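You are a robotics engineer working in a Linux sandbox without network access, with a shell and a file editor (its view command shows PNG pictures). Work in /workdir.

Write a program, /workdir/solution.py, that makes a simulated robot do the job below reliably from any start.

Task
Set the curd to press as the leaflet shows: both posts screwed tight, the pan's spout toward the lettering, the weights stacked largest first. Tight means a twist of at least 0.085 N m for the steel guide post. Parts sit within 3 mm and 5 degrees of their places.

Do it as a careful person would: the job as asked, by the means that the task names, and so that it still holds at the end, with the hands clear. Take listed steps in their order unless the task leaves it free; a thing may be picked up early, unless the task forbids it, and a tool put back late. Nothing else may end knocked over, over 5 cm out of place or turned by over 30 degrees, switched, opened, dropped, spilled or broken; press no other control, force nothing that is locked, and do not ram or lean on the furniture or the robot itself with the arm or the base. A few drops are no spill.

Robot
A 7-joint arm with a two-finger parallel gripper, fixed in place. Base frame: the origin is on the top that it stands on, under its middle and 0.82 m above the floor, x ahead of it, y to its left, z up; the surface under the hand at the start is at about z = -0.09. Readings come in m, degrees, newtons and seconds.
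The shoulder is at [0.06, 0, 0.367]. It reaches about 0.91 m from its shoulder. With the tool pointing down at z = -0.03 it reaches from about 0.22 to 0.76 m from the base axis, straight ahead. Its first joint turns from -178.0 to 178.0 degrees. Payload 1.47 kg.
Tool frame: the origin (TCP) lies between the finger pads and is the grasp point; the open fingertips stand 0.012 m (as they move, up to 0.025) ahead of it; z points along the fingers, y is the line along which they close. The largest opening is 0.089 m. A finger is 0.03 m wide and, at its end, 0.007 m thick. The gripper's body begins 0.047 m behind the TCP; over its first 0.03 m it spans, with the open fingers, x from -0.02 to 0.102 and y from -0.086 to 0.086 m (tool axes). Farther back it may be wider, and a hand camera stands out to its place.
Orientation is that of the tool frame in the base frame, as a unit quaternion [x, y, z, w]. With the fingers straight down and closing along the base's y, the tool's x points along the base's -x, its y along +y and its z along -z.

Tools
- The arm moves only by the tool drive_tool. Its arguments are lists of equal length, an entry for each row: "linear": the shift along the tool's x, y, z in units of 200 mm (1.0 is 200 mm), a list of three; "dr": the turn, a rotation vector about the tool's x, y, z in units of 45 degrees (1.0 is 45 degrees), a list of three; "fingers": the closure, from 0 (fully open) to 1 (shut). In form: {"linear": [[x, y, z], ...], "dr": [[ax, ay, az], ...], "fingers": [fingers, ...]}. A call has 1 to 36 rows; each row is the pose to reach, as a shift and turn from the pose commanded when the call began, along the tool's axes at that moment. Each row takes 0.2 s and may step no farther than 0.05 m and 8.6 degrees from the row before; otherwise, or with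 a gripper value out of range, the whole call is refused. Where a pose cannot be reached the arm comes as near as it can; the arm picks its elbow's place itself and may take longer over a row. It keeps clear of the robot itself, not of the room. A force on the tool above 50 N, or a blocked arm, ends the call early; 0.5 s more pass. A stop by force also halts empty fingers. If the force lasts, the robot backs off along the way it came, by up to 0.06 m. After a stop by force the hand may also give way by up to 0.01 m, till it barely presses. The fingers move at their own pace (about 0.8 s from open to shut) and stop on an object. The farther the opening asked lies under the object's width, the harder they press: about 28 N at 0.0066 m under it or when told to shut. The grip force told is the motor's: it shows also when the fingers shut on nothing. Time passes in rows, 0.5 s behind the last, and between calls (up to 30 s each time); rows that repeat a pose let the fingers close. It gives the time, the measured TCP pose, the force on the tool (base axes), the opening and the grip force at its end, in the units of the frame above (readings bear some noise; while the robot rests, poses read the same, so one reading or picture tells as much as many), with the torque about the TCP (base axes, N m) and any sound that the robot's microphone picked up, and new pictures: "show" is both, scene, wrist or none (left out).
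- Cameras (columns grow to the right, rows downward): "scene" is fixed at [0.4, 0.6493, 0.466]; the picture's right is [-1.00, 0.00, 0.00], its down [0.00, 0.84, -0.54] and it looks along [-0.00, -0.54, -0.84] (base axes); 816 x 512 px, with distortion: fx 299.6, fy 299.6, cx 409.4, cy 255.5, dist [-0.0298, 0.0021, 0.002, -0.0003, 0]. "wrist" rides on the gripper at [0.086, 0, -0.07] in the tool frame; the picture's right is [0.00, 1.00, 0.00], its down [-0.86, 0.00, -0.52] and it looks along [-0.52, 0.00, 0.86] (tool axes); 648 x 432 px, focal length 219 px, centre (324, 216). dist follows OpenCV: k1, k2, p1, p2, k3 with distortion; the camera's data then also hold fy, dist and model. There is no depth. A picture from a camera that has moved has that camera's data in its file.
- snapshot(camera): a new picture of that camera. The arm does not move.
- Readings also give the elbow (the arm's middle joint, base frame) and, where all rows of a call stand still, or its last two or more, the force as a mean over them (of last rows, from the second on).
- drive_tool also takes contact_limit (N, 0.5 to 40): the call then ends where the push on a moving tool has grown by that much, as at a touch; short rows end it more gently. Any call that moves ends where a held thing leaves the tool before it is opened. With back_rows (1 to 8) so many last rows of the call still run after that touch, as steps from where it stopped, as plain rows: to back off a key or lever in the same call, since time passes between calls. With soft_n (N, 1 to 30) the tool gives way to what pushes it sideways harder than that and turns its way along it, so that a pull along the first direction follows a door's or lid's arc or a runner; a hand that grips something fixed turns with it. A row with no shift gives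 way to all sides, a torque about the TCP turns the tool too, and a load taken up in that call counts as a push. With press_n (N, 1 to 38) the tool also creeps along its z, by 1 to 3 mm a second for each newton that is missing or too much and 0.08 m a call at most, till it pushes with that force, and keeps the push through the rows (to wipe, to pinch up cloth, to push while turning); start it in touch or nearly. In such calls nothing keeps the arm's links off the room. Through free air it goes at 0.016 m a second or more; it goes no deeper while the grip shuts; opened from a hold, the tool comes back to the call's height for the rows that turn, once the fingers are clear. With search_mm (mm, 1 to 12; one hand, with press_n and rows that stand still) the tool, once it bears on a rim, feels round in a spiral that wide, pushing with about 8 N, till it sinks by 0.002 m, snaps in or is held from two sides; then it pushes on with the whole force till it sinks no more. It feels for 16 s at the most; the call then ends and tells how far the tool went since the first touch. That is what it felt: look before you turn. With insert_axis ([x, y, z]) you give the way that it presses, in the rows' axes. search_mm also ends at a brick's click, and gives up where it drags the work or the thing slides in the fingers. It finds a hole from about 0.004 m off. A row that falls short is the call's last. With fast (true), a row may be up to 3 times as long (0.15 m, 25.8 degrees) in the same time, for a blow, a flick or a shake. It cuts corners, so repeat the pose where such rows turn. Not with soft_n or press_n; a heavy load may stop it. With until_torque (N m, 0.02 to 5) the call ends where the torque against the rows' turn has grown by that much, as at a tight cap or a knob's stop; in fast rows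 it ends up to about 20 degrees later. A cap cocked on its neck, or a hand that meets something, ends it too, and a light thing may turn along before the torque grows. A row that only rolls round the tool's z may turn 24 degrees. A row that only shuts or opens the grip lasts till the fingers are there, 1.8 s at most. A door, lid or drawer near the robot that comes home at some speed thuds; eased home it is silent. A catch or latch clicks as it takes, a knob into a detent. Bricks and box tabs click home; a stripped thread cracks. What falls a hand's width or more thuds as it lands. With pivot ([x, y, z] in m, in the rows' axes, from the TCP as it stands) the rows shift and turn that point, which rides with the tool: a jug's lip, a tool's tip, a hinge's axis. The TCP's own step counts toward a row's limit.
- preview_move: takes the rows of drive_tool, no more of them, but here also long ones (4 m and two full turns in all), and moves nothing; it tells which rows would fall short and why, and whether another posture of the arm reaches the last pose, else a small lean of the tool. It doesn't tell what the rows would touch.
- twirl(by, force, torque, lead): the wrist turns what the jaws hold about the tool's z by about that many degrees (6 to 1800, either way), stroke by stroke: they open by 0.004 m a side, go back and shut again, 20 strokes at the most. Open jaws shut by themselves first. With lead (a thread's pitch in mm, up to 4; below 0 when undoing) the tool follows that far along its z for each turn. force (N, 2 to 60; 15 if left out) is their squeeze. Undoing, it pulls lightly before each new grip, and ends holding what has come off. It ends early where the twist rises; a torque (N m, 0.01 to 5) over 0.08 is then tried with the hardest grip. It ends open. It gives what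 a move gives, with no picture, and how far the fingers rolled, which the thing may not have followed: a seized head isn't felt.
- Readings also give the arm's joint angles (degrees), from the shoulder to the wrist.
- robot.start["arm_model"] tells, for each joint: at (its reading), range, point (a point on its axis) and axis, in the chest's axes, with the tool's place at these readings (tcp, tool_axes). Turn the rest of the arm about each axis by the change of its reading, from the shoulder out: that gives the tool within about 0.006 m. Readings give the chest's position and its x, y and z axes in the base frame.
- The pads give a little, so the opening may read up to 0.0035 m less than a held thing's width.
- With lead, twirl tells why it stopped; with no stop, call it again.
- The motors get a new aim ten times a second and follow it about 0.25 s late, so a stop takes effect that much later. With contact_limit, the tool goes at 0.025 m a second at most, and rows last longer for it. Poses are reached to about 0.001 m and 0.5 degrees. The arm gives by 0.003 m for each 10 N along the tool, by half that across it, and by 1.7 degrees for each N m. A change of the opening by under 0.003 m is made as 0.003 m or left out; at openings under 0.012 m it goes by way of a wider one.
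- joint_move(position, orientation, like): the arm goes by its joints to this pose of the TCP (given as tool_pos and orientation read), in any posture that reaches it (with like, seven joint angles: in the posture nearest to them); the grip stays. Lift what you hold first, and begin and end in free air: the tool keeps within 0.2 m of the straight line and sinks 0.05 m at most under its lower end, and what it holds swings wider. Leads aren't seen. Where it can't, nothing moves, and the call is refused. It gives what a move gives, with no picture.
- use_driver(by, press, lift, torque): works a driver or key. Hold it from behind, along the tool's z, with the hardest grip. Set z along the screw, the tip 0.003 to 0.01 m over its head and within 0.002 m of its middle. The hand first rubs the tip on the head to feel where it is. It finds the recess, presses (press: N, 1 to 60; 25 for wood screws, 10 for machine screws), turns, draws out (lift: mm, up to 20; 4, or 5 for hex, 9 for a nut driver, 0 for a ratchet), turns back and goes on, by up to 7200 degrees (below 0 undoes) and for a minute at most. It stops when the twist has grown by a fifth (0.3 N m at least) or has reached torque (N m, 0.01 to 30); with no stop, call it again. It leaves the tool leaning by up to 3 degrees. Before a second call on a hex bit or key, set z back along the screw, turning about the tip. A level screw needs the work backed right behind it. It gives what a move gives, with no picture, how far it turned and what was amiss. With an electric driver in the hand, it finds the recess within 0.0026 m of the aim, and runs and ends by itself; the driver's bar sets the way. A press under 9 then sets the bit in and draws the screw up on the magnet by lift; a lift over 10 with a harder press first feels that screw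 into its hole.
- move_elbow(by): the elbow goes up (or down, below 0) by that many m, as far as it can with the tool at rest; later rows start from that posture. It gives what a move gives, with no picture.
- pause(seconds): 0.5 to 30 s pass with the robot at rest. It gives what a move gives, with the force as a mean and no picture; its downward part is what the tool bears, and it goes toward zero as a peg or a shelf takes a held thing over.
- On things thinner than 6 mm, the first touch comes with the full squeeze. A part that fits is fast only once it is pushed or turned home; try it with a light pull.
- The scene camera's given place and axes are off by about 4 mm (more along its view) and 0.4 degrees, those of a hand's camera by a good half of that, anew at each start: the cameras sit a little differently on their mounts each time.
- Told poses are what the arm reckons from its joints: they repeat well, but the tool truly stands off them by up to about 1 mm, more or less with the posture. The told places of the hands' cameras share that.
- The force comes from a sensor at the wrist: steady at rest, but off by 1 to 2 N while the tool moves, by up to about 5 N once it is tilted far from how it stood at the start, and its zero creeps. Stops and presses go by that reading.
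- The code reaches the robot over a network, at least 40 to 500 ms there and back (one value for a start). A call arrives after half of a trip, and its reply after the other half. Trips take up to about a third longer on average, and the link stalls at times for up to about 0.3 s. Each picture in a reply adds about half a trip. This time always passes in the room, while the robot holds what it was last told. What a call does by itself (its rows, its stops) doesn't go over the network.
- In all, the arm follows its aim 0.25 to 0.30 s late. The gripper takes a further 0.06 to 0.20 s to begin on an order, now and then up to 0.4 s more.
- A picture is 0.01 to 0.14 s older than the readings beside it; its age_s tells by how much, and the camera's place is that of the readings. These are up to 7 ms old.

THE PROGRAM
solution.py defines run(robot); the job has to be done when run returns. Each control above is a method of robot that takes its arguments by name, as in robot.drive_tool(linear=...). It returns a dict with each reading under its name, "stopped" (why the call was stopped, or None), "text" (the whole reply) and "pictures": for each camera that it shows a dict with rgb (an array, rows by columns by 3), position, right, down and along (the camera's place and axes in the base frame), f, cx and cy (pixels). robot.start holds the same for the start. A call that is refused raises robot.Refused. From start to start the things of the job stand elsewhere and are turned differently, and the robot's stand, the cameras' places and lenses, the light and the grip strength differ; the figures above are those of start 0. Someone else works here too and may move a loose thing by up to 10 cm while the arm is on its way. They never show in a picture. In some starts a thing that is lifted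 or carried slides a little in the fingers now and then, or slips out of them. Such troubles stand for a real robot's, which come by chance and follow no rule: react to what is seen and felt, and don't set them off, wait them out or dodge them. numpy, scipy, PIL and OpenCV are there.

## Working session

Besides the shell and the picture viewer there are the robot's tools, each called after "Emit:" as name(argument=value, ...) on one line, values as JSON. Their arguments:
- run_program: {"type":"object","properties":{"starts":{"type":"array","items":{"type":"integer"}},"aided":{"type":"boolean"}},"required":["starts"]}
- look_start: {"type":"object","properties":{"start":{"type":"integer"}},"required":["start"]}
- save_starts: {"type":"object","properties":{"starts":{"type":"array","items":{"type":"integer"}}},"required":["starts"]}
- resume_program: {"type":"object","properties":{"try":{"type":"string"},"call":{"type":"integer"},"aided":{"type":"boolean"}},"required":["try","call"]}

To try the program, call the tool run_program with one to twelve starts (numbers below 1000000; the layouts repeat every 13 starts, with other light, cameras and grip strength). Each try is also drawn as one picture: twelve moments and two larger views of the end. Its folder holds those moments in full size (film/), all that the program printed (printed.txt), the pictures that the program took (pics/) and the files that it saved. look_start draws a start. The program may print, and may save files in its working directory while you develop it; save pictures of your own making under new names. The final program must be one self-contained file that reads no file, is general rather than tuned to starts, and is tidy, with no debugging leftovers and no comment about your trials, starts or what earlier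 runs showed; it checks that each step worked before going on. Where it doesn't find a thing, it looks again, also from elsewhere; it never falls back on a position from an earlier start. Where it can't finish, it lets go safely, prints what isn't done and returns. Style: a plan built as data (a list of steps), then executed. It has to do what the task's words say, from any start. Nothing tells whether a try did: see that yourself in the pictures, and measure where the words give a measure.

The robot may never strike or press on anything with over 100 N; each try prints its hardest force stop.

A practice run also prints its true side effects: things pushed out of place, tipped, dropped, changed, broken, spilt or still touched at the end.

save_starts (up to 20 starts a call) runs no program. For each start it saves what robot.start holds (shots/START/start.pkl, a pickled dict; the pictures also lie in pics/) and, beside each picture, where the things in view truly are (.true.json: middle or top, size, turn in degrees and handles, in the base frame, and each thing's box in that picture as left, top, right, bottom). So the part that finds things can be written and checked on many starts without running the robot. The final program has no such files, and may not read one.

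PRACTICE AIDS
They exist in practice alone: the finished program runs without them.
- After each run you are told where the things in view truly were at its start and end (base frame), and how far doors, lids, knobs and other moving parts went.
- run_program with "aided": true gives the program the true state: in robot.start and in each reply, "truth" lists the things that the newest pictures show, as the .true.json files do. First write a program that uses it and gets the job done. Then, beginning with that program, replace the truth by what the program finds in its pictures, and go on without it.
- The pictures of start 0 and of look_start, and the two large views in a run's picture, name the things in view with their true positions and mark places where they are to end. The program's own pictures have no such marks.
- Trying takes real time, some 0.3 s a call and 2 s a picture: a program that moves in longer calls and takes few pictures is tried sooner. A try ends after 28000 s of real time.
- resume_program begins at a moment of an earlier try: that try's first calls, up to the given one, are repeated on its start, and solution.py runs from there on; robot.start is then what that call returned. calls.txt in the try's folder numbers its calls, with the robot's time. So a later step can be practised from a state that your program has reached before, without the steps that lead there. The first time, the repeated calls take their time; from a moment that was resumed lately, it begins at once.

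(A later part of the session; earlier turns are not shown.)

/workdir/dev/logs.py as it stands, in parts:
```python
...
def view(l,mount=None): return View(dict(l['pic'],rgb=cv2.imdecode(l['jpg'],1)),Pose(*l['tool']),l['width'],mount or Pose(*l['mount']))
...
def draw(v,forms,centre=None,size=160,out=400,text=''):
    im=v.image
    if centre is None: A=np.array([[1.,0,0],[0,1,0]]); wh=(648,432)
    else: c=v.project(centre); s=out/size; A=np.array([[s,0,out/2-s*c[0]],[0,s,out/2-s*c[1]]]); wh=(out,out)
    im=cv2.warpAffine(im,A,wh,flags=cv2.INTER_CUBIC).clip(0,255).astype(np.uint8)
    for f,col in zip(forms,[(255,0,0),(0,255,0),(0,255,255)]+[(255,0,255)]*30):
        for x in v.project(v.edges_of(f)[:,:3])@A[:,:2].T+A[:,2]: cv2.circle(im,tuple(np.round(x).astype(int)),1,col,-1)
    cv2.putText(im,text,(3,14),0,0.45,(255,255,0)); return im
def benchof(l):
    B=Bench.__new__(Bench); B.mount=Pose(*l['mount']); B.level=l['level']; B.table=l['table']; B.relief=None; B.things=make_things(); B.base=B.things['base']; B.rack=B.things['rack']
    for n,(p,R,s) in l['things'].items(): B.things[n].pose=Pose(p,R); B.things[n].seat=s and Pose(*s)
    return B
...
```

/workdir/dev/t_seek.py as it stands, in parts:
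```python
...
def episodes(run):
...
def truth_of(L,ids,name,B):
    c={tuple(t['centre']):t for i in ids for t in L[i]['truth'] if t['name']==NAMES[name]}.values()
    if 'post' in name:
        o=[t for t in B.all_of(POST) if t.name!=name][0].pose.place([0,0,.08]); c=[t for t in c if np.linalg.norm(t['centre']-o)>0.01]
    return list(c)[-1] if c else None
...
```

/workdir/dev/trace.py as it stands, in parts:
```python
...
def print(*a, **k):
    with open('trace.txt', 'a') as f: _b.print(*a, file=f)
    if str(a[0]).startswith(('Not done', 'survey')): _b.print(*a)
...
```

```bash
cd /workdir && cat src/70_job*
```

```text
# ---------------------------------------------------------------- the job

@dataclass(frozen=True)
class Step:
    """An action on a part, after which its foot is at x and z on the base, in millimetres.

    It slides down by entry before it sits, centred on the part that is named as its guide.
    """
    action: str
    part: str
    x: float
    z: float
    entry: float = 0
    guide: str = None

    @property
    def lift(self):
        return (self.entry + 30) * MM


PLAN = [
    Step("place", "first post", x=STUDS[0], z=32, entry=7),
    Step("tighten", "first post", x=STUDS[0], z=27),
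    Step("place", "second post", x=STUDS[1], z=32, entry=7),
    Step("tighten", "second post", x=STUDS[1], z=27),
    Step("place", "pan", x=0, z=20.3, entry=4.5),
    Step("place", "curd", x=0, z=30.1, entry=3.5),
    Step("place", "hoop", x=0, z=25.2, entry=46, guide="curd"),
    Step("place", "follower", x=0, z=69.3, entry=25.5, guide="hoop"),
    Step("place", "bar", x=0, z=125.6, entry=61),
    Step("place", "large weight", x=0, z=141.5, entry=85, guide="bar"),
    Step("place", "medium weight", x=0, z=169.1, entry=57.5, guide="bar"),
    Step("place", "small weight", x=0, z=192.4, entry=34, guide="bar"),
]

TRIES = 10
TIGHT, PITCH, THREAD = 0.14, 1.25, 1100  # N m; mm; degrees that a post turns at the least before it is down
TILTS = np.array([0, 5, 10, 16, 22, 28, 36, 45, 54, 68, 90]) * DEG
NUDGES = np.array([(0, 0, 0)] * 3 + [(1.2, 0, 0), (-0.6, 1, 0), (-0.6, -1, 0)]) * MM


class Job:
    def __init__(self, robot):
        self.bench = Bench(robot.start)
        self.hand = Hand(robot, self.bench)
        self.arm, self.things, self.base = self.hand.arm, self.bench.things, self.bench.base
        self.done, self.tries = set(), Counter()

    # ------------------------------------------------------------ finding

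    def views_from(self, poses):
        views = []
        for pose in poses:
            try:
                self.hand.travel(pose)
                views.append(self.hand.look())
            except Trouble:
                continue
        return views

    def overview(self, bearing, turns):
        """Views of the near and the far part of the table, from above the leaflets."""
        return self.views_from(
            Pose(self.arm.at_polar(bearing + turn_ * DEG, distance, self.bench.level + 0.33),
                 pointing_down(bearing + turn_ * DEG, tilt * DEG))
            for k, turn_ in enumerate(turns) for distance, tilt in [(0.38, 5), (0.58, 28)][::1 if k % 2 else -1])

    def close_view(self, target, yaw, tilt):
        """A view of target from as near as there is room for, if any."""
        R, skin, obstacles = pointing_down(yaw, tilt), self.hand.skin(self.hand.width), self.bench.obstacles()
        poses = [Pose(target - R @ (CAMERA + distance * SIGHT), R) for distance in (0.19, 0.22, 0.25, 0.29, 0.34)]
        return self.views_from([p for p in poses if self.hand.cost(p, skin, obstacles, 0.02) < np.inf][:1])

    def find_base(self):
        hand, bench = self.hand, self.bench
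        hand.rise(0.1)
        bearing, z, views = self.arm.polar(hand.pose.p)[0], hand.pose.p[2], []
        centre = self.arm.at_polar(bearing, 0.4, z)
        for turns in ((0, -25, 25), (55, 85), (-55, -85)):
            views += self.views_from(Pose(self.arm.at_polar(bearing + a * DEG, 0.5, z), pointing_down(bearing + a * DEG, 20 * DEG))
                                     for a in turns)
            level, bench.table = find_table(views, centre, z - 0.25)
            scan = Scan(views, Grid(centre, 0.7, 4 * MM), level, bench.table)
            poses = [fit(views, BASE, pose, spread(10, 10, 0.1, 5), (6, 4, 3, 2, 2)) for pose in scan.candidates(BASE, 4)]
            merit, pose = max(((bench.merit(self.base, pose, views), pose) for pose in poses), key=mark, default=(0, None))
            if merit > 0.45:
                self.base.pose, bench.level = pose, pose.p[2]
                return
        raise Trouble("the base was not found")

    def calibrate(self, views):
        """Correct the camera's mount and the table's height on the base."""
        pose = fit(views, BASE, self.base.pose, spread(10, 10, 0.05, 5), (8, 6, 4, 3, 3, 2, 2, 2),
                   self.bench.solids(self.base), self.bench.mount)
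        self.base.pose, self.bench.level = upright(pose.p, pose.yaw), pose.p[2]

    def find_things(self):
        bench, views = self.bench, []
        bearing, centre = self.arm.polar(self.base.pose.p)[0], self.base.pose.p
        posts, leaflets = bench.all_of(POST), bench.all_of(LEAFLET)
        missing = [t for t in self.things.values() if t not in posts + leaflets + [self.base]]
        for turns in ((-35, 0, 35), (70, 18, -18, -70)):
            views += self.overview(bearing, turns)
            self.calibrate(views)
            for leaflet in leaflets:
                leaflet.pose = None
            unseen = bench.search(leaflets, views, centre, 0.75, 0.34)
            missing = bench.search(missing, views, centre, 0.6)
            if all(thing.shape is COASTER for thing in missing) and unseen != leaflets:
                break
        if any(thing.shape is not COASTER for thing in missing):
            raise Trouble("not found: " + ", ".join(thing.name for thing in missing))
        for post, hole in zip(posts, bench.rack_holes()):
            post.pose = hole
        known = bench.solids(*leaflets)
        bench.relief = Relief(views, Grid(centre, 0.7, 6 * MM), bench.level, bench.table, known)
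        return views

    def study_base(self, views):
        """Measure the base from all round, and turn its frame so that the lettering faces its -y."""
        sides = {}
        for side in (-1, 1):
            outward = self.base.pose.yaw + side * np.pi / 2
            sides[side] = []
            for aside, tilt in ((-35, -15), (35, -15), (-50, 0), (50, 0), (0, 0), (-65, -15), (65, -15)):
                if len(sides[side]) < 2:
                    face = self.base.pose.place([0, side * 0.04, 0.02])
                    sides[side] += self.close_view(face, outward + aside * DEG, tilt * DEG)
        close = sides[-1] + sides[1] + self.close_view(self.base.pose.p, self.arm.polar(self.base.pose.p)[0], 25 * DEG)
        self.calibrate(close + views)
        marks = {side: [m for m in (lettering(v, self.base.pose, side) for v in sides[side]) if m is not None] for side in sides}
        marks = {side: np.mean(marks[side]) if marks[side] else 0.1 for side in sides}
        if abs(marks[1] - marks[-1]) < 0.04:
            raise Trouble("the lettering was not found")
        if marks[1] > marks[-1]:
            self.base.pose = upright(self.base.pose.p, self.base.pose.yaw + np.pi)

    def survey(self):
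        self.find_base()
        views = self.find_things()
        self.study_base(views)
        parts = [thing for thing in self.things.values() if thing.grip]
        for part in parts:
            part.pose = fit(views, part.shape, part.pose, part.leeway, (3, 2, 2), self.bench.solids(part))
        self.bench.first_views = [view.without(s for part in parts for s in part.form.solids) for view in views]

    def sight(self, thing, views):
        """Bring a loose part's pose up to date. Tells whether the views show it."""
        if thing.shape is not POST and not self.bench.search([thing], views, thing.pose.p, 0.17):
            return True
        merit, pose = self.bench.refine(thing, thing.pose, views, thing.leeway)
        if merit > FAINT:
            thing.pose = pose
        return merit > FAINT

    def find_again(self, thing, hints):
        """Look for a lost part, first about where it was lost and then all over the table."""
        bench, bearing, views = self.bench, self.arm.polar(thing.lost)[0], []
        self.hand.jaws(OPEN)
        for turns, half, least in (((-10, 10), 0.28, 0.45), ((32, -32), 0.6, SEEN), ((-65, 65), 0.8, FAINT)):
            views += self.overview(bearing, turns)
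            if thing.shape is POST:
                bench.search([bench.rack], views, bench.rack.pose.p, 0.2)
                hints = hints[:1] + bench.rack_holes()
            merit, pose, leeway = bench.seek(thing, views, thing.lost, half, hints)
            if merit > least:
                thing.pose, thing.leeway, thing.lost = pose, leeway, None
                return
        raise Trouble("it was not found again")

    def find_press(self):
        """Look for the base about where it was."""
        bench, old = self.bench, self.base.pose
        views = self.overview(self.arm.polar(old.p)[0], (-15, 15))
        found = Scan(views, Grid(old.p, 0.2, self.base.cell), bench.level, bench.table).candidates(BASE, 4)
        if not bench.follow_press(views, [old] + [BASE.like(pose, old) for pose in found]):
            raise Trouble("the press was not found again")

    def regard(self):
        """Measure how the part sits in the fingers. Returns the view, if it shows the part."""
        hand, view = self.hand, self.hand.look()
        merit, hold = self.bench.in_fingers(hand.held, hand.hold, view, hand.width)
        if merit < 0.25:
            return None
        hand.hold = hold
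        return view

    def seated(self, step, views):
        """Whether the views show the step's part in its place. If so, its seat is noted."""
        bench, thing = self.bench, self.things[step.part]
        press = bench.follow_press(views, [self.base.pose], thing.form.solids)
        if not press:
            return False
        others, place = bench.solids(thing), upright(np.array([step.x, 0, step.z]) * MM)
        start = upright(np.r_[thing.pose.p[:2], press.p[2] + place.p[2]], thing.pose.yaw)
        pose = fit(views, thing.shape, start, spread(2, 0.5, 0.5, 2), (6, 4, 3, 2, 2), others)
        seat = press.inverse() @ pose
        if agreement(views, thing.shape.at(pose), bench.table, others)[0] < 0.35 \
                or not close(thing.shape.like(seat, place), place, 2.5, 3.5):
            return False
        thing.pose, thing.seat = pose, seat
        return True

    def check(self, step, views=()):
        """Whether the step's part is in its place; where the given views leave doubt, it is looked at from elsewhere."""
        middle = self.things[step.part].form.middle
        for aside in (0, -40, 40):
            views = views or self.close_view(middle, self.arm.polar(middle)[0] + aside * DEG, 0)
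            if views and self.seated(step, views):
                return True
            views = ()
        return False

    # ------------------------------------------------------------ planning

    def goals(self, step):
        """The poses at which the step's part may be let go."""
        place = np.array([step.x, 0, step.z]) * MM
        if step.guide:
            guide = self.things[step.guide]
            mouth = guide.seat.place([0, 0, (step.z + step.entry) * MM - guide.seat.p[2]])
            place[:2] = mouth[:2] * (0.6 if guide.grip.opening else 1)
        return self.things[step.part].shape.turns(self.base.pose @ upright(place))

    def free_places(self, thing, rest):
        """Poses for a part on bare table, well within reach and near where it is. Lying, its top faces the robot."""
        bench, bearings = self.bench, self.arm.polar(self.base.pose.p)[0] + np.arange(-80, 81, 1.5) * DEG
        middles = np.array([self.arm.at_polar(bearing, distance, bench.level)
                            for distance in np.arange(0.27, 0.71, 0.01) for bearing in bearings])
        room = np.min([bench.relief.room(middles)] + [s.distance(middles) for s in bench.solids(thing) + STAND], axis=0)
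        room -= thing.shape.at(rest).radius
        merit = np.minimum(room, 0.08 if thing.pose.fallen else 0.04) - 0.05 * np.linalg.norm(middles - thing.pose.p, axis=1)
        if room[merit.argmax()] < 0:
            return []
        middle, poses = middles[merit.argmax()], thing.shape.turns(rest)
        if rest.fallen:
            return [upright(middle, self.arm.polar(middle)[0] - yaw * DEG) @ pose for yaw in range(0, 181, 15) for pose in poses]
        return [upright(middle, yaw * DEG) for yaw in range(0, 360, 15)]

    def stagings(self, thing):
        """The free places for a part, the better kind first: upright, then lying. A fallen post is not stood up."""
        rests = thing.rests()[thing.shape is POST:] if thing.pose.fallen else thing.rests()[:1]
        return [self.free_places(thing, rest) for rest in rests]

    def best_goal(self, thing, grasp, goals, lift, least, costs):
        """The cheapest goal for a part held by this grasp, after its cost. Costs keeps those of tool poses."""
        best = np.inf, None
        for goal in goals:
            tool = goal @ grasp
            key = tuple(np.round(np.r_[tool.p, tool.R.ravel()], 3))
            if key not in costs:
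                costs[key] = np.inf
                if tool.R[2, 2] < -0.3 and abs(tool.R[2, 1]) < 0.3 and self.arm.can_rise(tool, lift):
                    skin = self.hand.skin(thing.grip.parting - 2 * MM)
                    costs[key] = slant(tool) + self.hand.cost(tool, skin, self.bench.obstacles(thing), least)
            best = min(best, (costs[key], goal), key=mark)
        return best

    def best_grasp(self, thing, pose, goals, lift):
        """A tool pose in the part's frame that fits both at pose and at one of the goals, after its cost."""
        skin, obstacles = self.hand.skin(thing.grip.approach), self.bench.obstacles()
        best, costs = (np.inf, None), {}
        grasps = [entry for tilt in np.r_[TILTS, -TILTS[1:]] for entry in thing.grip.grasps(tilt, pose, self.bench.level)]
        for cost, grasp in sorted(grasps, key=mark) if goals else ():
            tool = pose @ grasp
            if cost < best[0]:
                cost += self.hand.cost(tool, skin, obstacles, 1 * MM)
            if cost < best[0] and self.arm.can_rise(tool, 0.05):
                cost += self.best_goal(thing, grasp, goals, lift, 1.5 * MM, costs)[0]
                best = min(best, (cost, grasp), key=mark)
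        return best

    def choose_grasp(self, thing, goals, lift):
        """A grasp that fits one of the goals or else a free place. A fallen part is taken by its handier end."""
        ends = [thing.pose] + [thing.pose @ thing.shape.end_for_end] * (thing.reversible and thing.pose.fallen)
        for places, above in [(goals, lift)] + [(places, 0.035) for places in self.stagings(thing)]:
            found = [(*self.best_grasp(thing, pose, places, above), pose) for pose in ends]
            _, grasp, thing.pose = min(found, key=mark)
            if grasp:
                return grasp
        thing.lost = thing.pose.p
        raise Trouble("there is no way to grasp it")

    # ------------------------------------------------------------ handling

    def reach_for(self, thing, grasp):
        """Bring the open fingers round a part by eye. Tells whether it stayed where it was."""
        hand, planned = self.hand, thing.pose
        hand.jaws(thing.grip.approach)
        hand.travel(hand.raised(planned @ grasp, (planned @ grasp).p[2] + 0.09))
        for above in (0.04, 0):
            if not self.sight(thing, [hand.look()]):
                thing.lost = thing.pose.p
                raise Trouble("it is not where it was")
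            thing.pose = thing.shape.like(thing.pose, planned)
            if not close(thing.pose, planned, 12, 10):
                return False
            if not hand.slide((thing.pose @ grasp).shifted(above * UP), step=4 * MM, contact_limit=5):
                raise hand.shun(thing.pose @ grasp, "the fingers did not get round it")
        return True

    def take(self, thing, goals, lift):
        """Pick a part up, by a grasp that fits a goal or else a free place. Tells whether it hangs as it was taken.

        A fallen part may swing down in the fingers, so it is lifted by stages till it is still.
        """
        hand = self.hand
        for _ in range(4):
            grasp = self.choose_grasp(thing, goals, lift)
            if self.reach_for(thing, grasp):
                break
        else:
            raise Trouble("it does not stay put")
        hand.jaws(thing.grip.opening * MM)
        if hand.empty or abs(hand.width / MM - thing.grip.shut) > min(4, 0.7 * thing.grip.shut):
            hand.jaws(thing.grip.approach)
            raise hand.shun(hand.pose, "the fingers did not close on it")
        hand.held, hand.hold = thing, grasp.inverse()
        for _ in range(5 if thing.pose.fallen else 1):
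            hold, start = hand.hold, hand.aim
            loose = thing.pose.fallen or self.bench.stands(thing)
            hand.rise(0.045 if loose else max(lift - 0.02, 0.045), step=5 * MM, contact_limit=12)
            if "force" in hand.stopped:
                hand.slide(start, step=3 * MM)
                hand.release()
                raise Trouble("it does not come up")
            if self.regard() and close(hand.hold, hold, 6, 5):
                return True
        return False

    def carry(self, goals, lift):
        """Take the held part to lift over the best of the goals. Returns that goal; None if none fits the way it is held."""
        hand = self.hand
        for _ in range(4):
            hold = hand.hold
            _, goal = self.best_goal(hand.held, hold.inverse(), goals, lift, 0.5 * MM, {})
            if not goal:
                return None
            for stop in hand.stops((goal @ hold.inverse()).shifted(lift * UP)):
                hand.go(stop)
                self.regard()
                if not close(hand.hold, hold, 4, 3):
                    break
            else:
                return goal
        raise Trouble("it keeps sliding in the fingers")

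    def align(self, place, offset):
        """Steer the held part by eye to an offset from a place on the base. Returns that place; None if the part slid."""
        hand, hold = self.hand, self.hand.hold
        for _ in range(4):
            view = self.regard()
            if not view or not close(hand.hold, hold, 4, 3):
                return None
            press = self.bench.follow_press([view], [self.base.pose], hand.held.shape.at(view.tool @ hand.hold).solids)
            if not press:
                self.find_press()
                return None
            over = (press @ place @ hand.hold.inverse()).shifted(offset)
            settled = close(over, hand.pose, 3, 2)
            hand.slide(over, step=4 * MM, contact_limit=5)
            if settled:
                return press @ place
        return None

    def lower(self, z, slack):
        """Lower the held part till it bears. Tells whether its foot is then near height z; if not, it is lifted again."""
        hand = self.hand

        def above():
            return (hand.pose @ hand.hold).p[2] - z

        start, near = above(), slack + 1.5 * MM
        for _ in range(5):
            before = above()
            for level, step in ((max(start - 0.009, near), 1.2 * MM), (near, 4 * MM), (-near - MM, 0.7 * MM)):
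                if above() > level + MM and not hand.rise(level - above(), step=step, contact_limit=3):
                    break
            if above() < slack or above() > before - MM:
                break
        if -slack - MM < above() < slack:
            return True
        hand.rise(start + 0.004 - above(), step=5 * MM, contact_limit=12)
        return False

    def insert(self, step):
        """Bring the held part over its place by eye, then lower it by feel. Tells whether it went in.

        A post that had fallen and will not go on its stud is taken to be the wrong way up.
        """
        for nudge in NUDGES:
            goal = self.carry(self.goals(step), step.lift)
            if not goal:
                return False
            goal = self.align(self.base.pose.inverse() @ goal, nudge + (step.entry + 4) * MM * UP)
            if goal and self.lower(goal.p[2], 2.5 * MM):
                return True
        if self.hand.held.shape is POST and self.hand.held.pose.fallen:
            self.hand.hold = self.hand.hold @ POST.end_for_end
        return False

    def put_down(self, places=()):
        """Set the held part at one of the places, or else on bare table."""
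        hand, thing = self.hand, self.hand.held
        goal = next(filter(None, (self.carry(goals, 0.035) for goals in [places] + self.stagings(thing))), None)
        if not goal:
            raise Trouble("it cannot be put down")
        if not self.lower(goal.p[2], 20 * MM):
            raise Trouble("it does not come to rest")
        thing.pose, thing.leeway = goal, ON_TABLE
        hand.release()
        hand.rise(0.05)

    def withdraw(self, thing):
        """Lift the open fingers off a part. Returns the view from there."""
        self.hand.rise(max(thing.form.edges[:, 2].max() + 0.05 - self.hand.pose.p[2], 0.04))
        return [self.hand.look()]

    # ------------------------------------------------------------ the actions; each tells whether its step is done

    def place(self, step):
        hand, thing = self.hand, self.things[step.part]
        if thing.lost is not None:
            goal = self.goals(step)[0]
            self.find_again(thing, [goal])
            if close(thing.shape.like(thing.pose, goal), goal, 5, 8) and self.check(step):
                return True
        direct = thing.shape is POST or not thing.pose.fallen
        if not hand.held and not self.take(thing, self.goals(step) * direct, step.lift) and self.bench.stands(thing):
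            self.put_down([thing.pose])
            return False
        if not (direct and self.insert(step)):
            self.put_down()
            return False
        thing.pose = hand.pose @ hand.hold
        hand.release()
        if not self.check(step, self.withdraw(thing)):
            thing.lost = thing.pose.p
            raise Trouble("it does not sit right")
        return True

    def screw(self):
        """Turn what the fingers are round till it is tight. Where it binds early, it is backed off once and run in anew."""
        hand, rolled, backed = self.hand, 0, False
        for _ in range(5):
            hand.call("twirl", by=1800, force=15, torque=TIGHT, lead=PITCH)
            rolled += hand.reading["fingers rolled"]
            slip = re.search(r"too hard.* about ([\d.]+) N m", hand.stopped)
            if "torque asked for" in hand.stopped or slip and float(slip[1]) >= 0.1:
                if rolled > THREAD or backed:
                    return True
                backed = True
                hand.call("twirl", by=-200, force=30, lead=-PITCH)
        return False

    def tighten(self, step):
        hand, post = self.hand, self.things[step.part]
        axis = upright(np.r_[post.pose.place(0.15 * UP)[:2], post.pose.p[2]])
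        skin, obstacles = hand.skin(post.grip.parting), self.bench.obstacles(post)
        tool = min((axis @ grasp for _, grasp in post.grip.grasps(0, axis, self.bench.level)),
                   key=lambda pose: hand.cost(pose, skin, obstacles, 1 * MM))
        hand.jaws(post.grip.parting)
        hand.travel(tool.shifted(0.05 * UP))
        if not hand.slide(tool, step=4 * MM, contact_limit=5):
            raise Trouble("the fingers did not get round it")
        tight = self.screw()
        hand.jaws(post.grip.parting)
        post.seat = upright(np.r_[post.seat.p[:2], step.z * MM])
        if not self.check(step, self.withdraw(post)):
            if not tight:
                post.seat, post.lost = None, post.pose.p
            raise Trouble("it does not stand on its stud")
        return tight

    # ------------------------------------------------------------ working through the plan

    @property
    def left(self):
        return [step for step in PLAN if step not in self.done or not self.things[step.part].seat]

    def attempt(self, step):
        self.tries[step] += 1
        try:
            if getattr(self, step.action)(step):
                self.done.add(step)
        except Trouble as trouble:
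            print(f"{step.action} {step.part}: {trouble}")
            self.back_off()

    def back_off(self):
        with suppress(Trouble):
            self.hand.rise(0.05, step=5 * MM, contact_limit=12)

    def let_go(self):
        """Leave what is held on the table or, failing that, on what lies below it."""
        hand = self.hand
        for _ in range(2):
            with suppress(Trouble):
                if hand.held:
                    self.put_down()
        with suppress(Trouble):
            if hand.held:
                hand.rise(self.bench.level - hand.pose.p[2], step=3 * MM, contact_limit=3)
                hand.release()
        self.back_off()


def run(robot):
    job = Job(robot)
    try:
        job.survey()
    except Trouble as trouble:
        print(f"survey: {trouble}")
    else:
        while job.left and job.tries[job.left[0]] < TRIES:
            job.attempt(job.left[0])
    job.let_go()
    if job.left:
        print("Not done: " + ", ".join(f"{step.action} {step.part}" for step in job.left))
```

```bash
cd /workdir && cat py.sh dev/logs.py dev/t_seek.py dev/t_grasp.py dev/trace.py dev/sum.sh dev/ctx.sh dev/inject.py; ls runs
```

```text
#!/bin/bash
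f=$1; shift; cd /workdir; cat src/[0-9][0-9]_*.py dev/logs.py $f > /tmp/t_$$.py && python3 /tmp/t_$$.py "$@"; rm /tmp/t_$$.py
import pickle,sys,glob,time
sys.path.insert(0,'/workdir/dev')
from mont import mont
np.set_printoptions(precision=2,suppress=True,linewidth=190)
def readlog(run):
    L=[]
    with open(glob.glob(f'/workdir/runs/{run}')[0]+'/log.pkl','rb') as f:
        while True:
            try: L.append(pickle.load(f))
            except EOFError: return L
def view(l,mount=None): return View(dict(l['pic'],rgb=cv2.imdecode(l['jpg'],1)),Pose(*l['tool']),l['width'],mount or Pose(*l['mount']))
TH=make_things()
NAMES={'base':'cheese press base','pan':'blue whey pan','curd':'wrapped curd','hoop':'perforated cheese hoop','follower':'wooden follower','bar':'pressing bar','large weight':'large iron weight','medium weight':'medium iron weight','small weight':'small iron weight','first post':'steel guide post','second post':'steel guide post'}
def truepose(l,name,near=None):
    c=[t for t in l['truth'] if t['name']==NAMES[name]]
    if not c: return None
    t=min(c,key=lambda t:np.linalg.norm(np.array(t['centre'])-near)) if near is not None else c[0]
    P=upright(np.array(t['centre'])-TH[name].shape.edges[:,2].max()/2*UP,t['yaw']*DEG)
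    return P@Pose(np.array([0,0.013,0])) if name=='pan' else P
def draw(v,forms,centre=None,size=160,out=400,text=''):
    im=v.image
    if centre is None: A=np.array([[1.,0,0],[0,1,0]]); wh=(648,432)
    else: c=v.project(centre); s=out/size; A=np.array([[s,0,out/2-s*c[0]],[0,s,out/2-s*c[1]]]); wh=(out,out)
    im=cv2.warpAffine(im,A,wh,flags=cv2.INTER_CUBIC).clip(0,255).astype(np.uint8)
    for f,col in zip(forms,[(255,0,0),(0,255,0),(0,255,255)]+[(255,0,255)]*30):
        for x in v.project(v.edges_of(f)[:,:3])@A[:,:2].T+A[:,2]: cv2.circle(im,tuple(np.round(x).astype(int)),1,col,-1)
    cv2.putText(im,text,(3,14),0,0.45,(255,255,0)); return im
def benchof(l):
    B=Bench.__new__(Bench); B.mount=Pose(*l['mount']); B.level=l['level']; B.table=l['table']; B.relief=None; B.things=make_things(); B.base=B.things['base']; B.rack=B.things['rack']
    for n,(p,R,s) in l['things'].items(): B.things[n].pose=Pose(p,R); B.things[n].seat=s and Pose(*s)
    return B
class _Robot:
    start=pickle.load(open('/workdir/shots/0/start.pkl','rb'))
def jobof(L,i,relief=True):
    """A Job as it stood at view i (no robot)."""
    l=L[i]; J=Job(_Robot); B=benchof(l); J.bench=J.hand.bench=B; J.things=B.things; J.base=B.base; H=J.hand
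    P=Pose(*l['tool']); q=J.arm.posture(P)
    H.reading=dict(tool_pos=P.p,orientation=Rotation.from_matrix(P.R).as_quat(),width=l['width'],stopped=None,grasp_force=20,**{'joint angles':np.degrees(q) if q is not None else None}); H.aim=P
    if l['held']: H.held=B.things[l['held']]; H.hold=Pose(*l['hold'])
    for n,p in l.get('lost',{}).items(): B.things[n].lost=p
    if relief:
        k=[j for j,m in enumerate(L) if 'reach_for' in m['where']][0]; B0=benchof(L[k])
        V=[view(m,B.mount) for m in L[:k] if 'study' not in m['where'] and 'close' not in m['where'] and 'find_base' not in m['where']]
        B.relief=Relief(V,Grid(B0.base.pose.p,0.7,6*MM),B.level,B.table,B0.solids(*B0.all_of(LEAFLET)))
        B.first_views=[v.without(s for t in B0.things.values() if t.grip for s in t.form.solids) for v in V]
    return J
# replay every find_again of the given runs
def episodes(run):
    L=readlog(run); first=[i for i,l in enumerate(L) if 'overview' in l['where']][:6]
    k=[i for i,l in enumerate(L) if 'reach_for' in l['where']][0]; m=Pose(*L[k]['mount']); B0=benchof(L[k])
    old=[view(L[i],m).without(s for t in B0.things.values() if t.grip for s in t.form.solids) for i in first]
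    i=k
    while i<len(L):
        j=i
        while j<len(L) and 'overview' in L[j]['where']: j+=1
        if j>i and L[i].get('lost',1): yield L,list(range(i,j)),old
        i=j+1
def truth_of(L,ids,name,B):
    c={tuple(t['centre']):t for i in ids for t in L[i]['truth'] if t['name']==NAMES[name]}.values()
    if 'post' in name:
        o=[t for t in B.all_of(POST) if t.name!=name][0].pose.place([0,0,.08]); c=[t for t in c if np.linalg.norm(t['centre']-o)>0.01]
    return list(c)[-1] if c else None
def middle(th,P): return P.place([0,-0.013 if th.name=='pan' else 0,th.shape.edges[:,2].max()/2])
if __name__=='__main__' and sys.argv[1:]:
  for pat in sys.argv[1:]:
    for d in sorted(glob.glob('/workdir/runs/'+pat)):
      run=d.split('/')[-1]
      for L,ids,old in episodes(run):
        B=benchof(L[ids[0]]); B.first_views=old
        lost=L[ids[0]].get('lost') or {'first post':L[ids[0]-1]['tool'][0]}
        for n,p in lost.items(): B.things[n].lost=p
        name=list(lost)[-1] if 'now' not in L[ids[0]] else L[ids[0]]['now']; th=B.things[name]; T=truth_of(L,ids[:4],name,B); t0=time.time()
        e,P,lw=B.seek(th,[view(L[i]) for i in ids[:4]],th.lost,0.28,B.rack_holes() if th.shape is POST else [])
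        err=np.linalg.norm(middle(th,P)-T['centre'])/MM if T else -1
        print(run,ids[0],name,'%.2f'%e,'err %.0f'%err,'lean %.0f/%s'%(P.lean/DEG,T and T['tilt']),'h',T and round((T['foot_top_z'][0]-B.level)/MM),'lw %.0f'%(lw[4]/DEG),'dist %.0f'%(np.hypot(*(th.lost-T['centre'])[:2])/MM if T else -1),'%.0fs'%(time.time()-t0),'' if 0<=err<6 else '<<<<',flush=True)
# plan a grasp offline for RUN VIEW-TIME NAME
for run,name,t0 in (('015_start36','first post',112),('015_start29','bar',1080),('015_start32','hoop',640),('015_start31','first post',210),('015_start30','hoop',585)):
    L=readlog(run); i=[k for k,l in enumerate(L) if l['time']>t0][0]; J=jobof(L,i); th=J.things[name]; th.lost=None
    step=[s for s in PLAN if s.part==name][0]; t=time.time()
    print(run,name,'lean %.0f'%(th.pose.lean/DEG),'r %.3f'%J.arm.polar(th.pose.place(th.shape.middle))[1],end=' ')
    for kind,(places,above) in enumerate([(J.goals(step)*(th.shape is POST),step.lift)]+[(p,0.035) for p in J.stagings(th)]):
        for pose in [th.pose]+[th.pose@th.shape.end_for_end]*th.reversible:
            c,g=J.best_grasp(th,pose,places,above)
            print('|',kind,'%.1f'%c,g and ('tilt %.0f h %.0f'%(g.lean/DEG,g.place([0,0,0.02])[2]/MM)),end=' ')
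    print('%.0fs'%(time.time()-t))


# ---- dev tracing
import pickle, time as _time, sys as _sys
np.set_printoptions(precision=1, suppress=True, linewidth=200)
_LOG = []
_NAMES = {'base': 'cheese press base', 'pan': 'blue whey pan', 'curd': 'wrapped curd', 'hoop': 'perforated cheese hoop', 'follower': 'wooden follower', 'bar': 'pressing bar',
          'large weight': 'large iron weight', 'medium weight': 'medium iron weight', 'small weight': 'small iron weight', 'first post': 'steel guide post', 'second post': 'steel guide post'}
_TRUTH = [[]]
def _err(thing, pose):
    c = [t for t in _TRUTH[0] if t['name'] == _NAMES.get(thing.name)]
    if not c: return ''
    h = thing.shape.edges[:, 2].max()
    mid = pose.place([0, -0.013 if thing.name == 'pan' else 0, h / 2])
    t = min(c, key=lambda t: np.linalg.norm(mid - t['centre']))
    s = f" err {(mid - t['centre']) / MM} lean {pose.lean / DEG:.1f}/{t['tilt']}"
    return s + (f" yaw {(pose.yaw / DEG - t['yaw'] + 180) % 360 - 180:.1f}" if thing.shape.symmetry else '')
def _where():
    f, out = _sys._getframe(2), []
    while f:
        if isinstance(f.f_locals.get('self'), Job) and f.f_code.co_name[0] not in '<_': out.append(f.f_code.co_name)
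        f = f.f_back
    return '/'.join(out[:2][::-1])
_call = Hand.call
def _traced_call(self, control, aim=None, **a):
    try: ok = _call(self, control, aim, **a)
    except Trouble as e: print(f'   TROUBLE in {control} {_where()}: {e}'); raise
    r = self.reading
    miss = (self.pose.p - aim.p) / MM if aim else ''
    stop = (r['stopped'] or '')[:90]
    print(f"   {r['time']:6.1f} {control[:5]} {_where()} p {self.pose.p / MM} miss {miss} F {r['force']} w {r['width'] / MM:.1f} g {r['grasp_force']}",
          '' if ok else 'NOT OK ' + (stop.replace('the force on the tool changed by as much as was asked; the commanded pose now lies', 'FORCE')[:70] or 'short'), f"rolled {r['fingers rolled']} Tz {r['ft_torque'][2]}" if control == 'twirl' else '', r.get('sound') or '', flush=True)
    extra = [k for k in r if k not in _KNOWN and not k.startswith('stopped')]
    if extra: print('      keys', {k: r[k] for k in extra})
    return ok
_KNOWN = {'stopped', 'text', 'time', 'tool_pos', 'orientation', 'force', 'ft_torque', 'width', 'grasp_force', 'joint angles', 'elbow', "joints allow a turn about the tool's z of", 'chest position', 'chest axes', 'pictures', 'truth', 'mean force', 'fingers rolled', 'strokes'}
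Hand.call = _traced_call
def _look(self):
    reply = self.robot.snapshot(camera='wrist'); picture = reply['pictures']['wrist']; _new = reply.get('truth', []); _TRUTH[0] = _new + [t for t in _TRUTH[0] if 'overview' in _where() and t['name'] not in [n['name'] for n in _new]]
    b = self.bench
    _LOG.append(dict(where=_where(), time=self.reading['time'], jpg=cv2.imencode('.png', picture['rgb'])[1], pic={k: v for k, v in picture.items() if k != 'rgb'}, tool=(self.pose.p, self.pose.R), width=self.width,
                     mount=(b.mount.p, b.mount.R), level=b.level, table=b.table, held=self.held and self.held.name, hold=self.held and (self.hold.p.copy(), self.hold.R), truth=_TRUTH[0],
                     lost={n: t.lost for n, t in b.things.items() if t.lost is not None}, things={n: (t.pose.p, t.pose.R, t.seat and (t.seat.p, t.seat.R)) for n, t in b.things.items() if t.pose}))
    with open('log.pkl', 'ab') as f: pickle.dump(_LOG[-1], f)
    _LOG[-1] = None
    print(f'   view {len(_LOG) - 1}')
    return View(picture, self.pose, self.width, b.mount)
Hand.look = _look
def _after(cls, name, report):
    inner = getattr(cls, name)
    def _outer(self, *a, **k):
        t0 = _time.process_time(); out = inner(self, *a, **k)
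        try: text = report(self, out, *a, **k)
        except Exception as e: text = f'report failed {e!r}'
        if text is not None: print(f'  {name}: {text} [{_time.process_time() - t0:.1f}s]', flush=True)
        return out
    setattr(cls, name, _outer)
_after(Job, 'calibrate', lambda s, o, v: f"{len(v)} views mount {s.bench.mount.p / MM} {turn_of(s.bench.mount.R) / DEG * 10} level {s.bench.level / MM:.1f}" + _err(s.base, s.base.pose))
_after(Bench, 'search', lambda s, o, things, views, *a: '; '.join(f"{t.name} " + ('MISSING' if t in o else f"{s.merit(t, t.pose, views):.2f}" + (_err(t, t.pose) if len(things) == 1 else '')) for t in things))
_after(Bench, 'seek', lambda s, o, t, v, *a: f"{t.name} {len(v)} views {o[0]:.2f} at {o[1].p / MM} leeway {o[2][4] / DEG:.0f}" + _err(t, o[1]))
_after(Job, 'sight', lambda s, o, t, v: f"{t.name} {o} {s.bench.merit(t, t.pose, v):.2f}" + _err(t, t.pose) if t.shape is POST else None)
_after(Bench, 'in_fingers', lambda s, o, t, h, v, w: f"{t.name} {o[0]:.2f} hold {o[1].p / MM} {o[1].R[:2, 2] / DEG}" + _err(t, v.tool @ o[1]) + ('' if close(o[1], h, 4, 3) else ' SLID'))
_after(Bench, 'follow_press', lambda s, o, v, st, h=(): 'NOT SEEN' if not o else f"{agreement(v, s.press().at(o), s.table, h)[0]:.2f}" + _err(s.base, o))
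_after(Job, 'choose_grasp', lambda s, o, t, *a: f"{t.name} r {s.arm.polar(t.pose.p)[1]:.3f} tilt {o.lean / DEG:.0f} at {o.p / MM} yaw {wrap((t.pose @ o).yaw - s.arm.polar(t.pose.p)[0]) / DEG:.0f}")
_after(Job, 'lower', lambda s, o, z, *a: f"{o} above {((s.hand.pose @ s.hand.hold).p[2] - z) / MM:.1f}")
_after(Job, 'seated', lambda s, o, st, v: (lambda t: f"{t.name} {o} " + (f"seat {t.seat.p / MM - (st.x, 0, st.z)} {agreement(v, t.form, s.bench.table, s.bench.solids(t))[0]:.2f}" if o else '') + _err(t, t.pose))(s.things[st.part]))
_after(Job, 'attempt', lambda s, o, st: f"{st.action} {st.part} try {s.tries[st]} {'done' if st in s.done else 'NOT DONE'} t={s.hand.reading['time']:.0f}")
_after(Hand, 'route', lambda s, o, g, m: None if o or m > 0.01 else f'NONE margin {m}')
_lettering = lettering
def lettering(view, base, side):
    m = _lettering(view, base, side); print('  lettering', side, m and round(float(m), 3)); return m
import builtins as _b
def print(*a, **k):
    with open('trace.txt', 'a') as f: _b.print(*a, file=f)
    if str(a[0]).startswith(('Not done', 'survey')): _b.print(*a)
_run = run
def run(robot):
    try: _run(robot)
    except Exception:
        import traceback; print(traceback.format_exc()); _b.print('CRASH', traceback.format_exc()[-300:])
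#!/bin/bash
# sum.sh RUNPREFIX : notable events
for d in /workdir/runs/$1*; do echo "== $(basename $d)"; grep -E "SLID|TROUBLE|NOT DONE|NOT SEEN|seek|MISSING|seated: .* False|lower: False|^place|^tighten|NONE|Error|INJECT|[^l].* short $" $d/trace.txt | grep -v "leaflet MISSING" | sed 's/ \[[0-9.]*s\]$//; s/  */ /g' | cut -c1-${2:-150} | uniq | head -${3:-14}; done
#!/bin/bash
# ctx.sh run pattern before after
grep -v '^      keys' /workdir/runs/$1/trace.txt | grep -m1 -B$3 -A$4 -E "$2" | sed 's/the force on the tool changed.*/FORCE/; s/the commanded pose.*//; s/perform\///; s/ \[[0-9.]*s\]$//; s/  */ /g' | cut -c1-170


# ---- dev: forced drops in transit
_go = Hand.go
_INJ = {}
def _inject_go(self, stop):
    if 'parts' not in _INJ:
        rng = np.random.default_rng(int(self.robot.start['pictures']['wrist']['rgb'].sum()) % 100000)
        names = [s.part for s in PLAN if s.action == 'place']
        _INJ.update(rng=rng, parts=set(rng.choice(names, 4, replace=False)))
    if self.held and self.held.name in _INJ['parts'] and np.hypot(*(stop.p - self.aim.p)[:2]) > 0.06:
        _INJ['parts'].remove(self.held.name); rng = _INJ['rng']
        qa, qb = np.radians(self.reading['joint angles']), self.arm.posture(stop); k = rng.uniform(0.0, 0.6)
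        mid = self.arm.forward(qa + k * (qb - qa))[0]
        if k > 0.1: self.swing(mid)
        way = unit((stop.p - self.aim.p) * (1, 1, 0)); step = rng.uniform(0.008, 0.02)
        print(f'INJECT drop of {self.held.name} from {((self.pose @ self.hold).p[2] - self.bench.level) / MM:.0f} mm at {step * 5:.2f} m/s')
        self.asked = self.held.grip.parting
        self.rows([self.aim.shifted(way * step * (i + 1)) for i in range(3)])
    _go(self, stop)
Hand.go = _inject_go
002_start12
004_start9
005_start0
005_start1
005_start10
005_start11
005_start2
005_start3
005_start4
005_start5
005_start6
005_start7
005_start8
005_start9
006_start9
007_start12
007_start5
008_start6
009_start0
010_start0
011_start0
011_start2
011_start6
012_start14
012_start15
012_start16
012_start17
012_start18
012_start19
012_start20
012_start21
012_start22
012_start23
012_start24
012_start25
013_start15
013_start21
013_start22
013_start23
013_start25
013_start26
013_start27
013_start28
014_start29
014_start30
014_start31
014_start32
014_start33
014_start34
014_start35
014_start36
015_start29
015_start30
015_start31
015_start32
015_start33
015_start34
015_start35
015_start36
016_start30
017_start37
017_start38
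017_start39
017_start40
017_start41
017_start42
017_start43
017_start44
017_start45
017_start46
017_start47
017_start48
```

```bash
cd /workdir && dev/sum.sh 017 170 14
```

```text
== 017_start37
place pan: there is no way to grasp it
 attempt: place pan try 1 NOT DONE t=407
 seek: pan 4 views 0.70 at [812.4 286.9 -90.5] leeway 0 err [-0.7 -1.9 -0.5] lean 0.0/0 yaw 0.3
place pan: there is no way to grasp it
 attempt: place pan try 2 NOT DONE t=433
 seek: pan 4 views 0.67 at [812.5 286.9 -90.5] leeway 0 err [-0.5 -1.9 -0.5] lean 0.0/0 yaw 0.1
place pan: there is no way to grasp it
 attempt: place pan try 3 NOT DONE t=456
 seek: pan 4 views 0.68 at [812. 285.9 -90.6] leeway 0 err [-1. -2.9 -0.6] lean 0.0/0 yaw 0.1
place pan: there is no way to grasp it
 attempt: place pan try 4 NOT DONE t=479
 seek: pan 4 views 0.67 at [812.5 286.8 -90.7] leeway 0 err [-0.5 -1.9 -0.7] lean 0.0/0 yaw 0.0
place pan: there is no way to grasp it
 attempt: place pan try 5 NOT DONE t=500
== 017_start38
 in_fingers: pan 0.82 hold [-7.9 46.3 47.6] [44.5 -0.1] err [-0.1 0. -1.4] lean 22.8/23 yaw 0.8 SLID
 TROUBLE in drive_tool put_down/carry: it slipped out of the fingers
place pan: it slipped out of the fingers
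 attempt: place pan try 1 NOT DONE t=431
 seek: pan 4 views 0.58 at [ 319.2 -113.8 -0.1] leeway 0 err [ 0.6 0. -0.1] lean 0.0/0 yaw 1.0
 in_fingers: curd 0.85 hold [ 0.7 -0. 34.3] [-2.6 -0.1] err [-0.4 0.5 -0.7] lean 0.7/0 SLID
 in_fingers: small weight 0.60 hold [ 1.7 -0.1 30. ] [-2.5 0.1] err [-0.7 0.4 0.5] lean 2.4/1 SLID
== 017_start39
 attempt: place hoop try 1 NOT DONE t=517
== 017_start40
place curd: a move ended early
 attempt: place curd try 1 NOT DONE t=458
 in_fingers: curd 0.74 hold [ 0.8 0. 40.2] [-2.3 -0.2] err [ 0. 0.3 -0.2] lean 1.3/1 SLID
 TROUBLE in joint_move insert/carry: it slipped out of the fingers
place follower: it slipped out of the fingers
 attempt: place follower try 1 NOT DONE t=574
 seek: follower 4 views 0.40 at [783.3 88.7 -62.6] leeway 0 err [ 0.4 1. -0.4] lean 73.5/107
 seek: follower 8 views 0.43 at [782.9 87.9 -61. ] leeway 0 err [-0. 0.1 1.1] lean 73.5/107
 search: follower MISSING
 attempt: place follower try 2 NOT DONE t=678
 search: follower MISSING
place follower: it is not where it was
 attempt: place follower try 3 NOT DONE t=685
 seek: follower 4 views 0.31 at [773.6 125.6 -60.8] leeway 0 err [-0.2 1.5 1.3] lean 73.5/107
== 017_start41
 search: rack 0.64; curd stand 0.79; pan MISSING; curd 0.73; hoop MISSING; follower 0.64; bar 0.74; large weight 0.86; medium weight 0.81; small weight 0.79
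 attempt: place pan try 1 NOT DONE t=471
== 017_start42
== 017_start43
== 017_start44
 in_fingers: medium weight 0.66 hold [-0.1 -0. 30.4] [ 0.7 -0.2] err [-0.4 -0.5 -0.3] lean 0.8/0 SLID
== 017_start45
 in_fingers: curd 0.83 hold [ 0.8 0.1 41.3] [ 0.2 -0.2] err [-0.3 0.9 -0.3] lean 0.5/0 SLID
 TROUBLE in drive_tool insert/carry: it slipped out of the fingers
place large weight: it slipped out of the fingers
 attempt: place large weight try 1 NOT DONE t=681
 seek: large weight 4 views 0.73 at [ 636.3 -141.6 -0.1] leeway 0 err [-0.7 0.4 -0.1] lean 0.0/0
 route: NONE margin 0.008
place small weight: there is no clear way
 attempt: place small weight try 1 NOT DONE t=835
 in_fingers: small weight 0.26 hold [ 6. -0.1 31.6] [-23.1 0.3] err [ 1.7 1.2 214.8] lean 18.8/7 SLID
 TROUBLE in joint_move insert/carry: it slipped out of the fingers
place small weight: it slipped out of the fingers
 attempt: place small weight try 2 NOT DONE t=847
 seek: small weight 4 views 0.76 at [239.3 99.6 -0.3] leeway 0 err [-0.7 -0.4 -0.3] lean 0.0/0
 route: NONE margin 0.008
== 017_start46
== 017_start47
place pan: the fingers did not get round it
 attempt: place pan try 1 NOT DONE t=389
 in_fingers: small weight 0.77 hold [-9.1 0.1 31.5] [33.1 -0. ] err [-2. -0.4 -1.6] lean 7.1/0 SLID
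== 017_start48
 TROUBLE in joint_move insert/carry: it slipped out of the fingers
place follower: it slipped out of the fingers
 attempt: place follower try 1 NOT DONE t=540
 seek: follower 4 views 0.16 at [628.6 277.3 -89.7] leeway 0 err [ 4.6 -55.7 8. ] lean 0.0/107
 seek: follower 8 views 0.17 at [631.7 343.5 -89.6] leeway 0 err [ 7.7 10.5 8.1] lean 0.0/107
 seek: follower 12 views 0.16 at [631.5 343.5 -89.6] leeway 0 err [ 7.5 10.5 8.1] lean 0.0/107
place follower: it was not found again
 attempt: place follower try 2 NOT DONE t=632
 seek: follower 4 views 0.17 at [627.5 278.9 -91. ] leeway 0 err [ 3.5 -54.1 6.7] lean 0.0/107
 seek: follower 8 views 0.18 at [130. 418.3 -74.9] leeway 3 err [-493.6 85.5 22.8] lean 0.8/107
 seek: follower 12 views 0.15 at [631.4 343.9 -89.6] leeway 0 err [ 7.4 10.9 8.1] lean 0.0/107
place follower: it was not found again
 attempt: place follower try 3 NOT DONE t=718
 seek: follower 4 views 0.15 at [351. 360.7 -89.6] leeway 0 err [-273. 27.7 8.1] lean 0.0/107
```

```bash
cd /workdir && cat > dev/t_a.py <<'E'
exec(open('/workdir/dev/t_seek.py').read().split("if __name__")[0])
ims=[]
for run in ('017_start48','015_start35','017_start40'):
  for L,ids,old in episodes(run):
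    lost=L[ids[0]].get('lost'); 
    if 'follower' not in lost: continue
    B=benchof(L[ids[0]]); T=truth_of(L,ids[:4],'follower',B); print(run,ids,T)
    for i in ids[:4]: ims.append(draw(view(L[i]),[],np.array(T['centre']),size=110,out=330,text=f'{run} {i}'))
    break
cv2.imwrite('/tmp/a.png',np.vstack([np.hstack(ims[k:k+4]) for k in range(0,len(ims),4)])[...,::-1])
E
./py.sh dev/t_a.py
```

```text
017_start48 [65, 66, 67, 68, 69, 70, 71, 72, 73, 74, 75, 76, 77, 78, 79, 80, 81, 82, 83, 84, 85, 86, 87, 88, 89, 90, 91, 92, 93, 94, 95, 96, 97, 98, 99, 100, 101, 102, 103, 104, 105, 106, 107, 108, 109, 110, 111, 112, 113, 114, 115, 116, 117, 118, 119, 120, 121, 122, 123, 124, 125, 126, 127, 128, 129, 130, 131, 132, 133, 134, 135, 136, 137, 138, 139, 140, 141, 142, 143, 144, 145, 146, 147, 148, 149, 150, 151, 152, 153, 154, 155, 156, 157, 158, 159, 160, 161, 162, 163, 164, 165, 166, 167, 168, 169, 170, 171, 172] {'name': 'wooden follower', 'centre': [0.624, 0.333, -0.07], 'size': [0.053, 0.053, 0.056], 'yaw': -168.0, 'tilt': 107, 'foot_top_z': [-0.112, -0.027]}
015_start35 [196, 197, 198, 199, 200, 201, 202, 203, 204, 205, 206, 207, 208, 209, 210, 211, 212, 213, 214, 215, 216, 217, 218, 219, 220, 221, 222, 223, 224, 225, 226, 227, 228, 229, 230, 231, 232, 233, 234, 235, 236, 237, 238, 239, 240, 241, 242, 243, 244, 245, 246, 247, 248, 249, 250, 251, 252, 253, 254, 255, 256, 257, 258, 259, 260, 261, 262, 263, 264, 265, 266, 267, 268, 269, 270, 271, 272, 273, 274, 275, 276, 277, 278, 279] {'name': 'wooden follower', 'centre': [0.69, 0.606, -0.07], 'size': [0.053, 0.053, 0.056], 'yaw': 41.0, 'tilt': 107, 'foot_top_z': [-0.106, -0.034]}
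017_start40 [67, 68, 69, 70, 71, 72, 73, 74] {'name': 'wooden follower', 'centre': [0.758, 0.097, -0.07], 'size': [0.053, 0.053, 0.056], 'yaw': 83.0, 'tilt': 107, 'foot_top_z': [-0.114, -0.026]}
```

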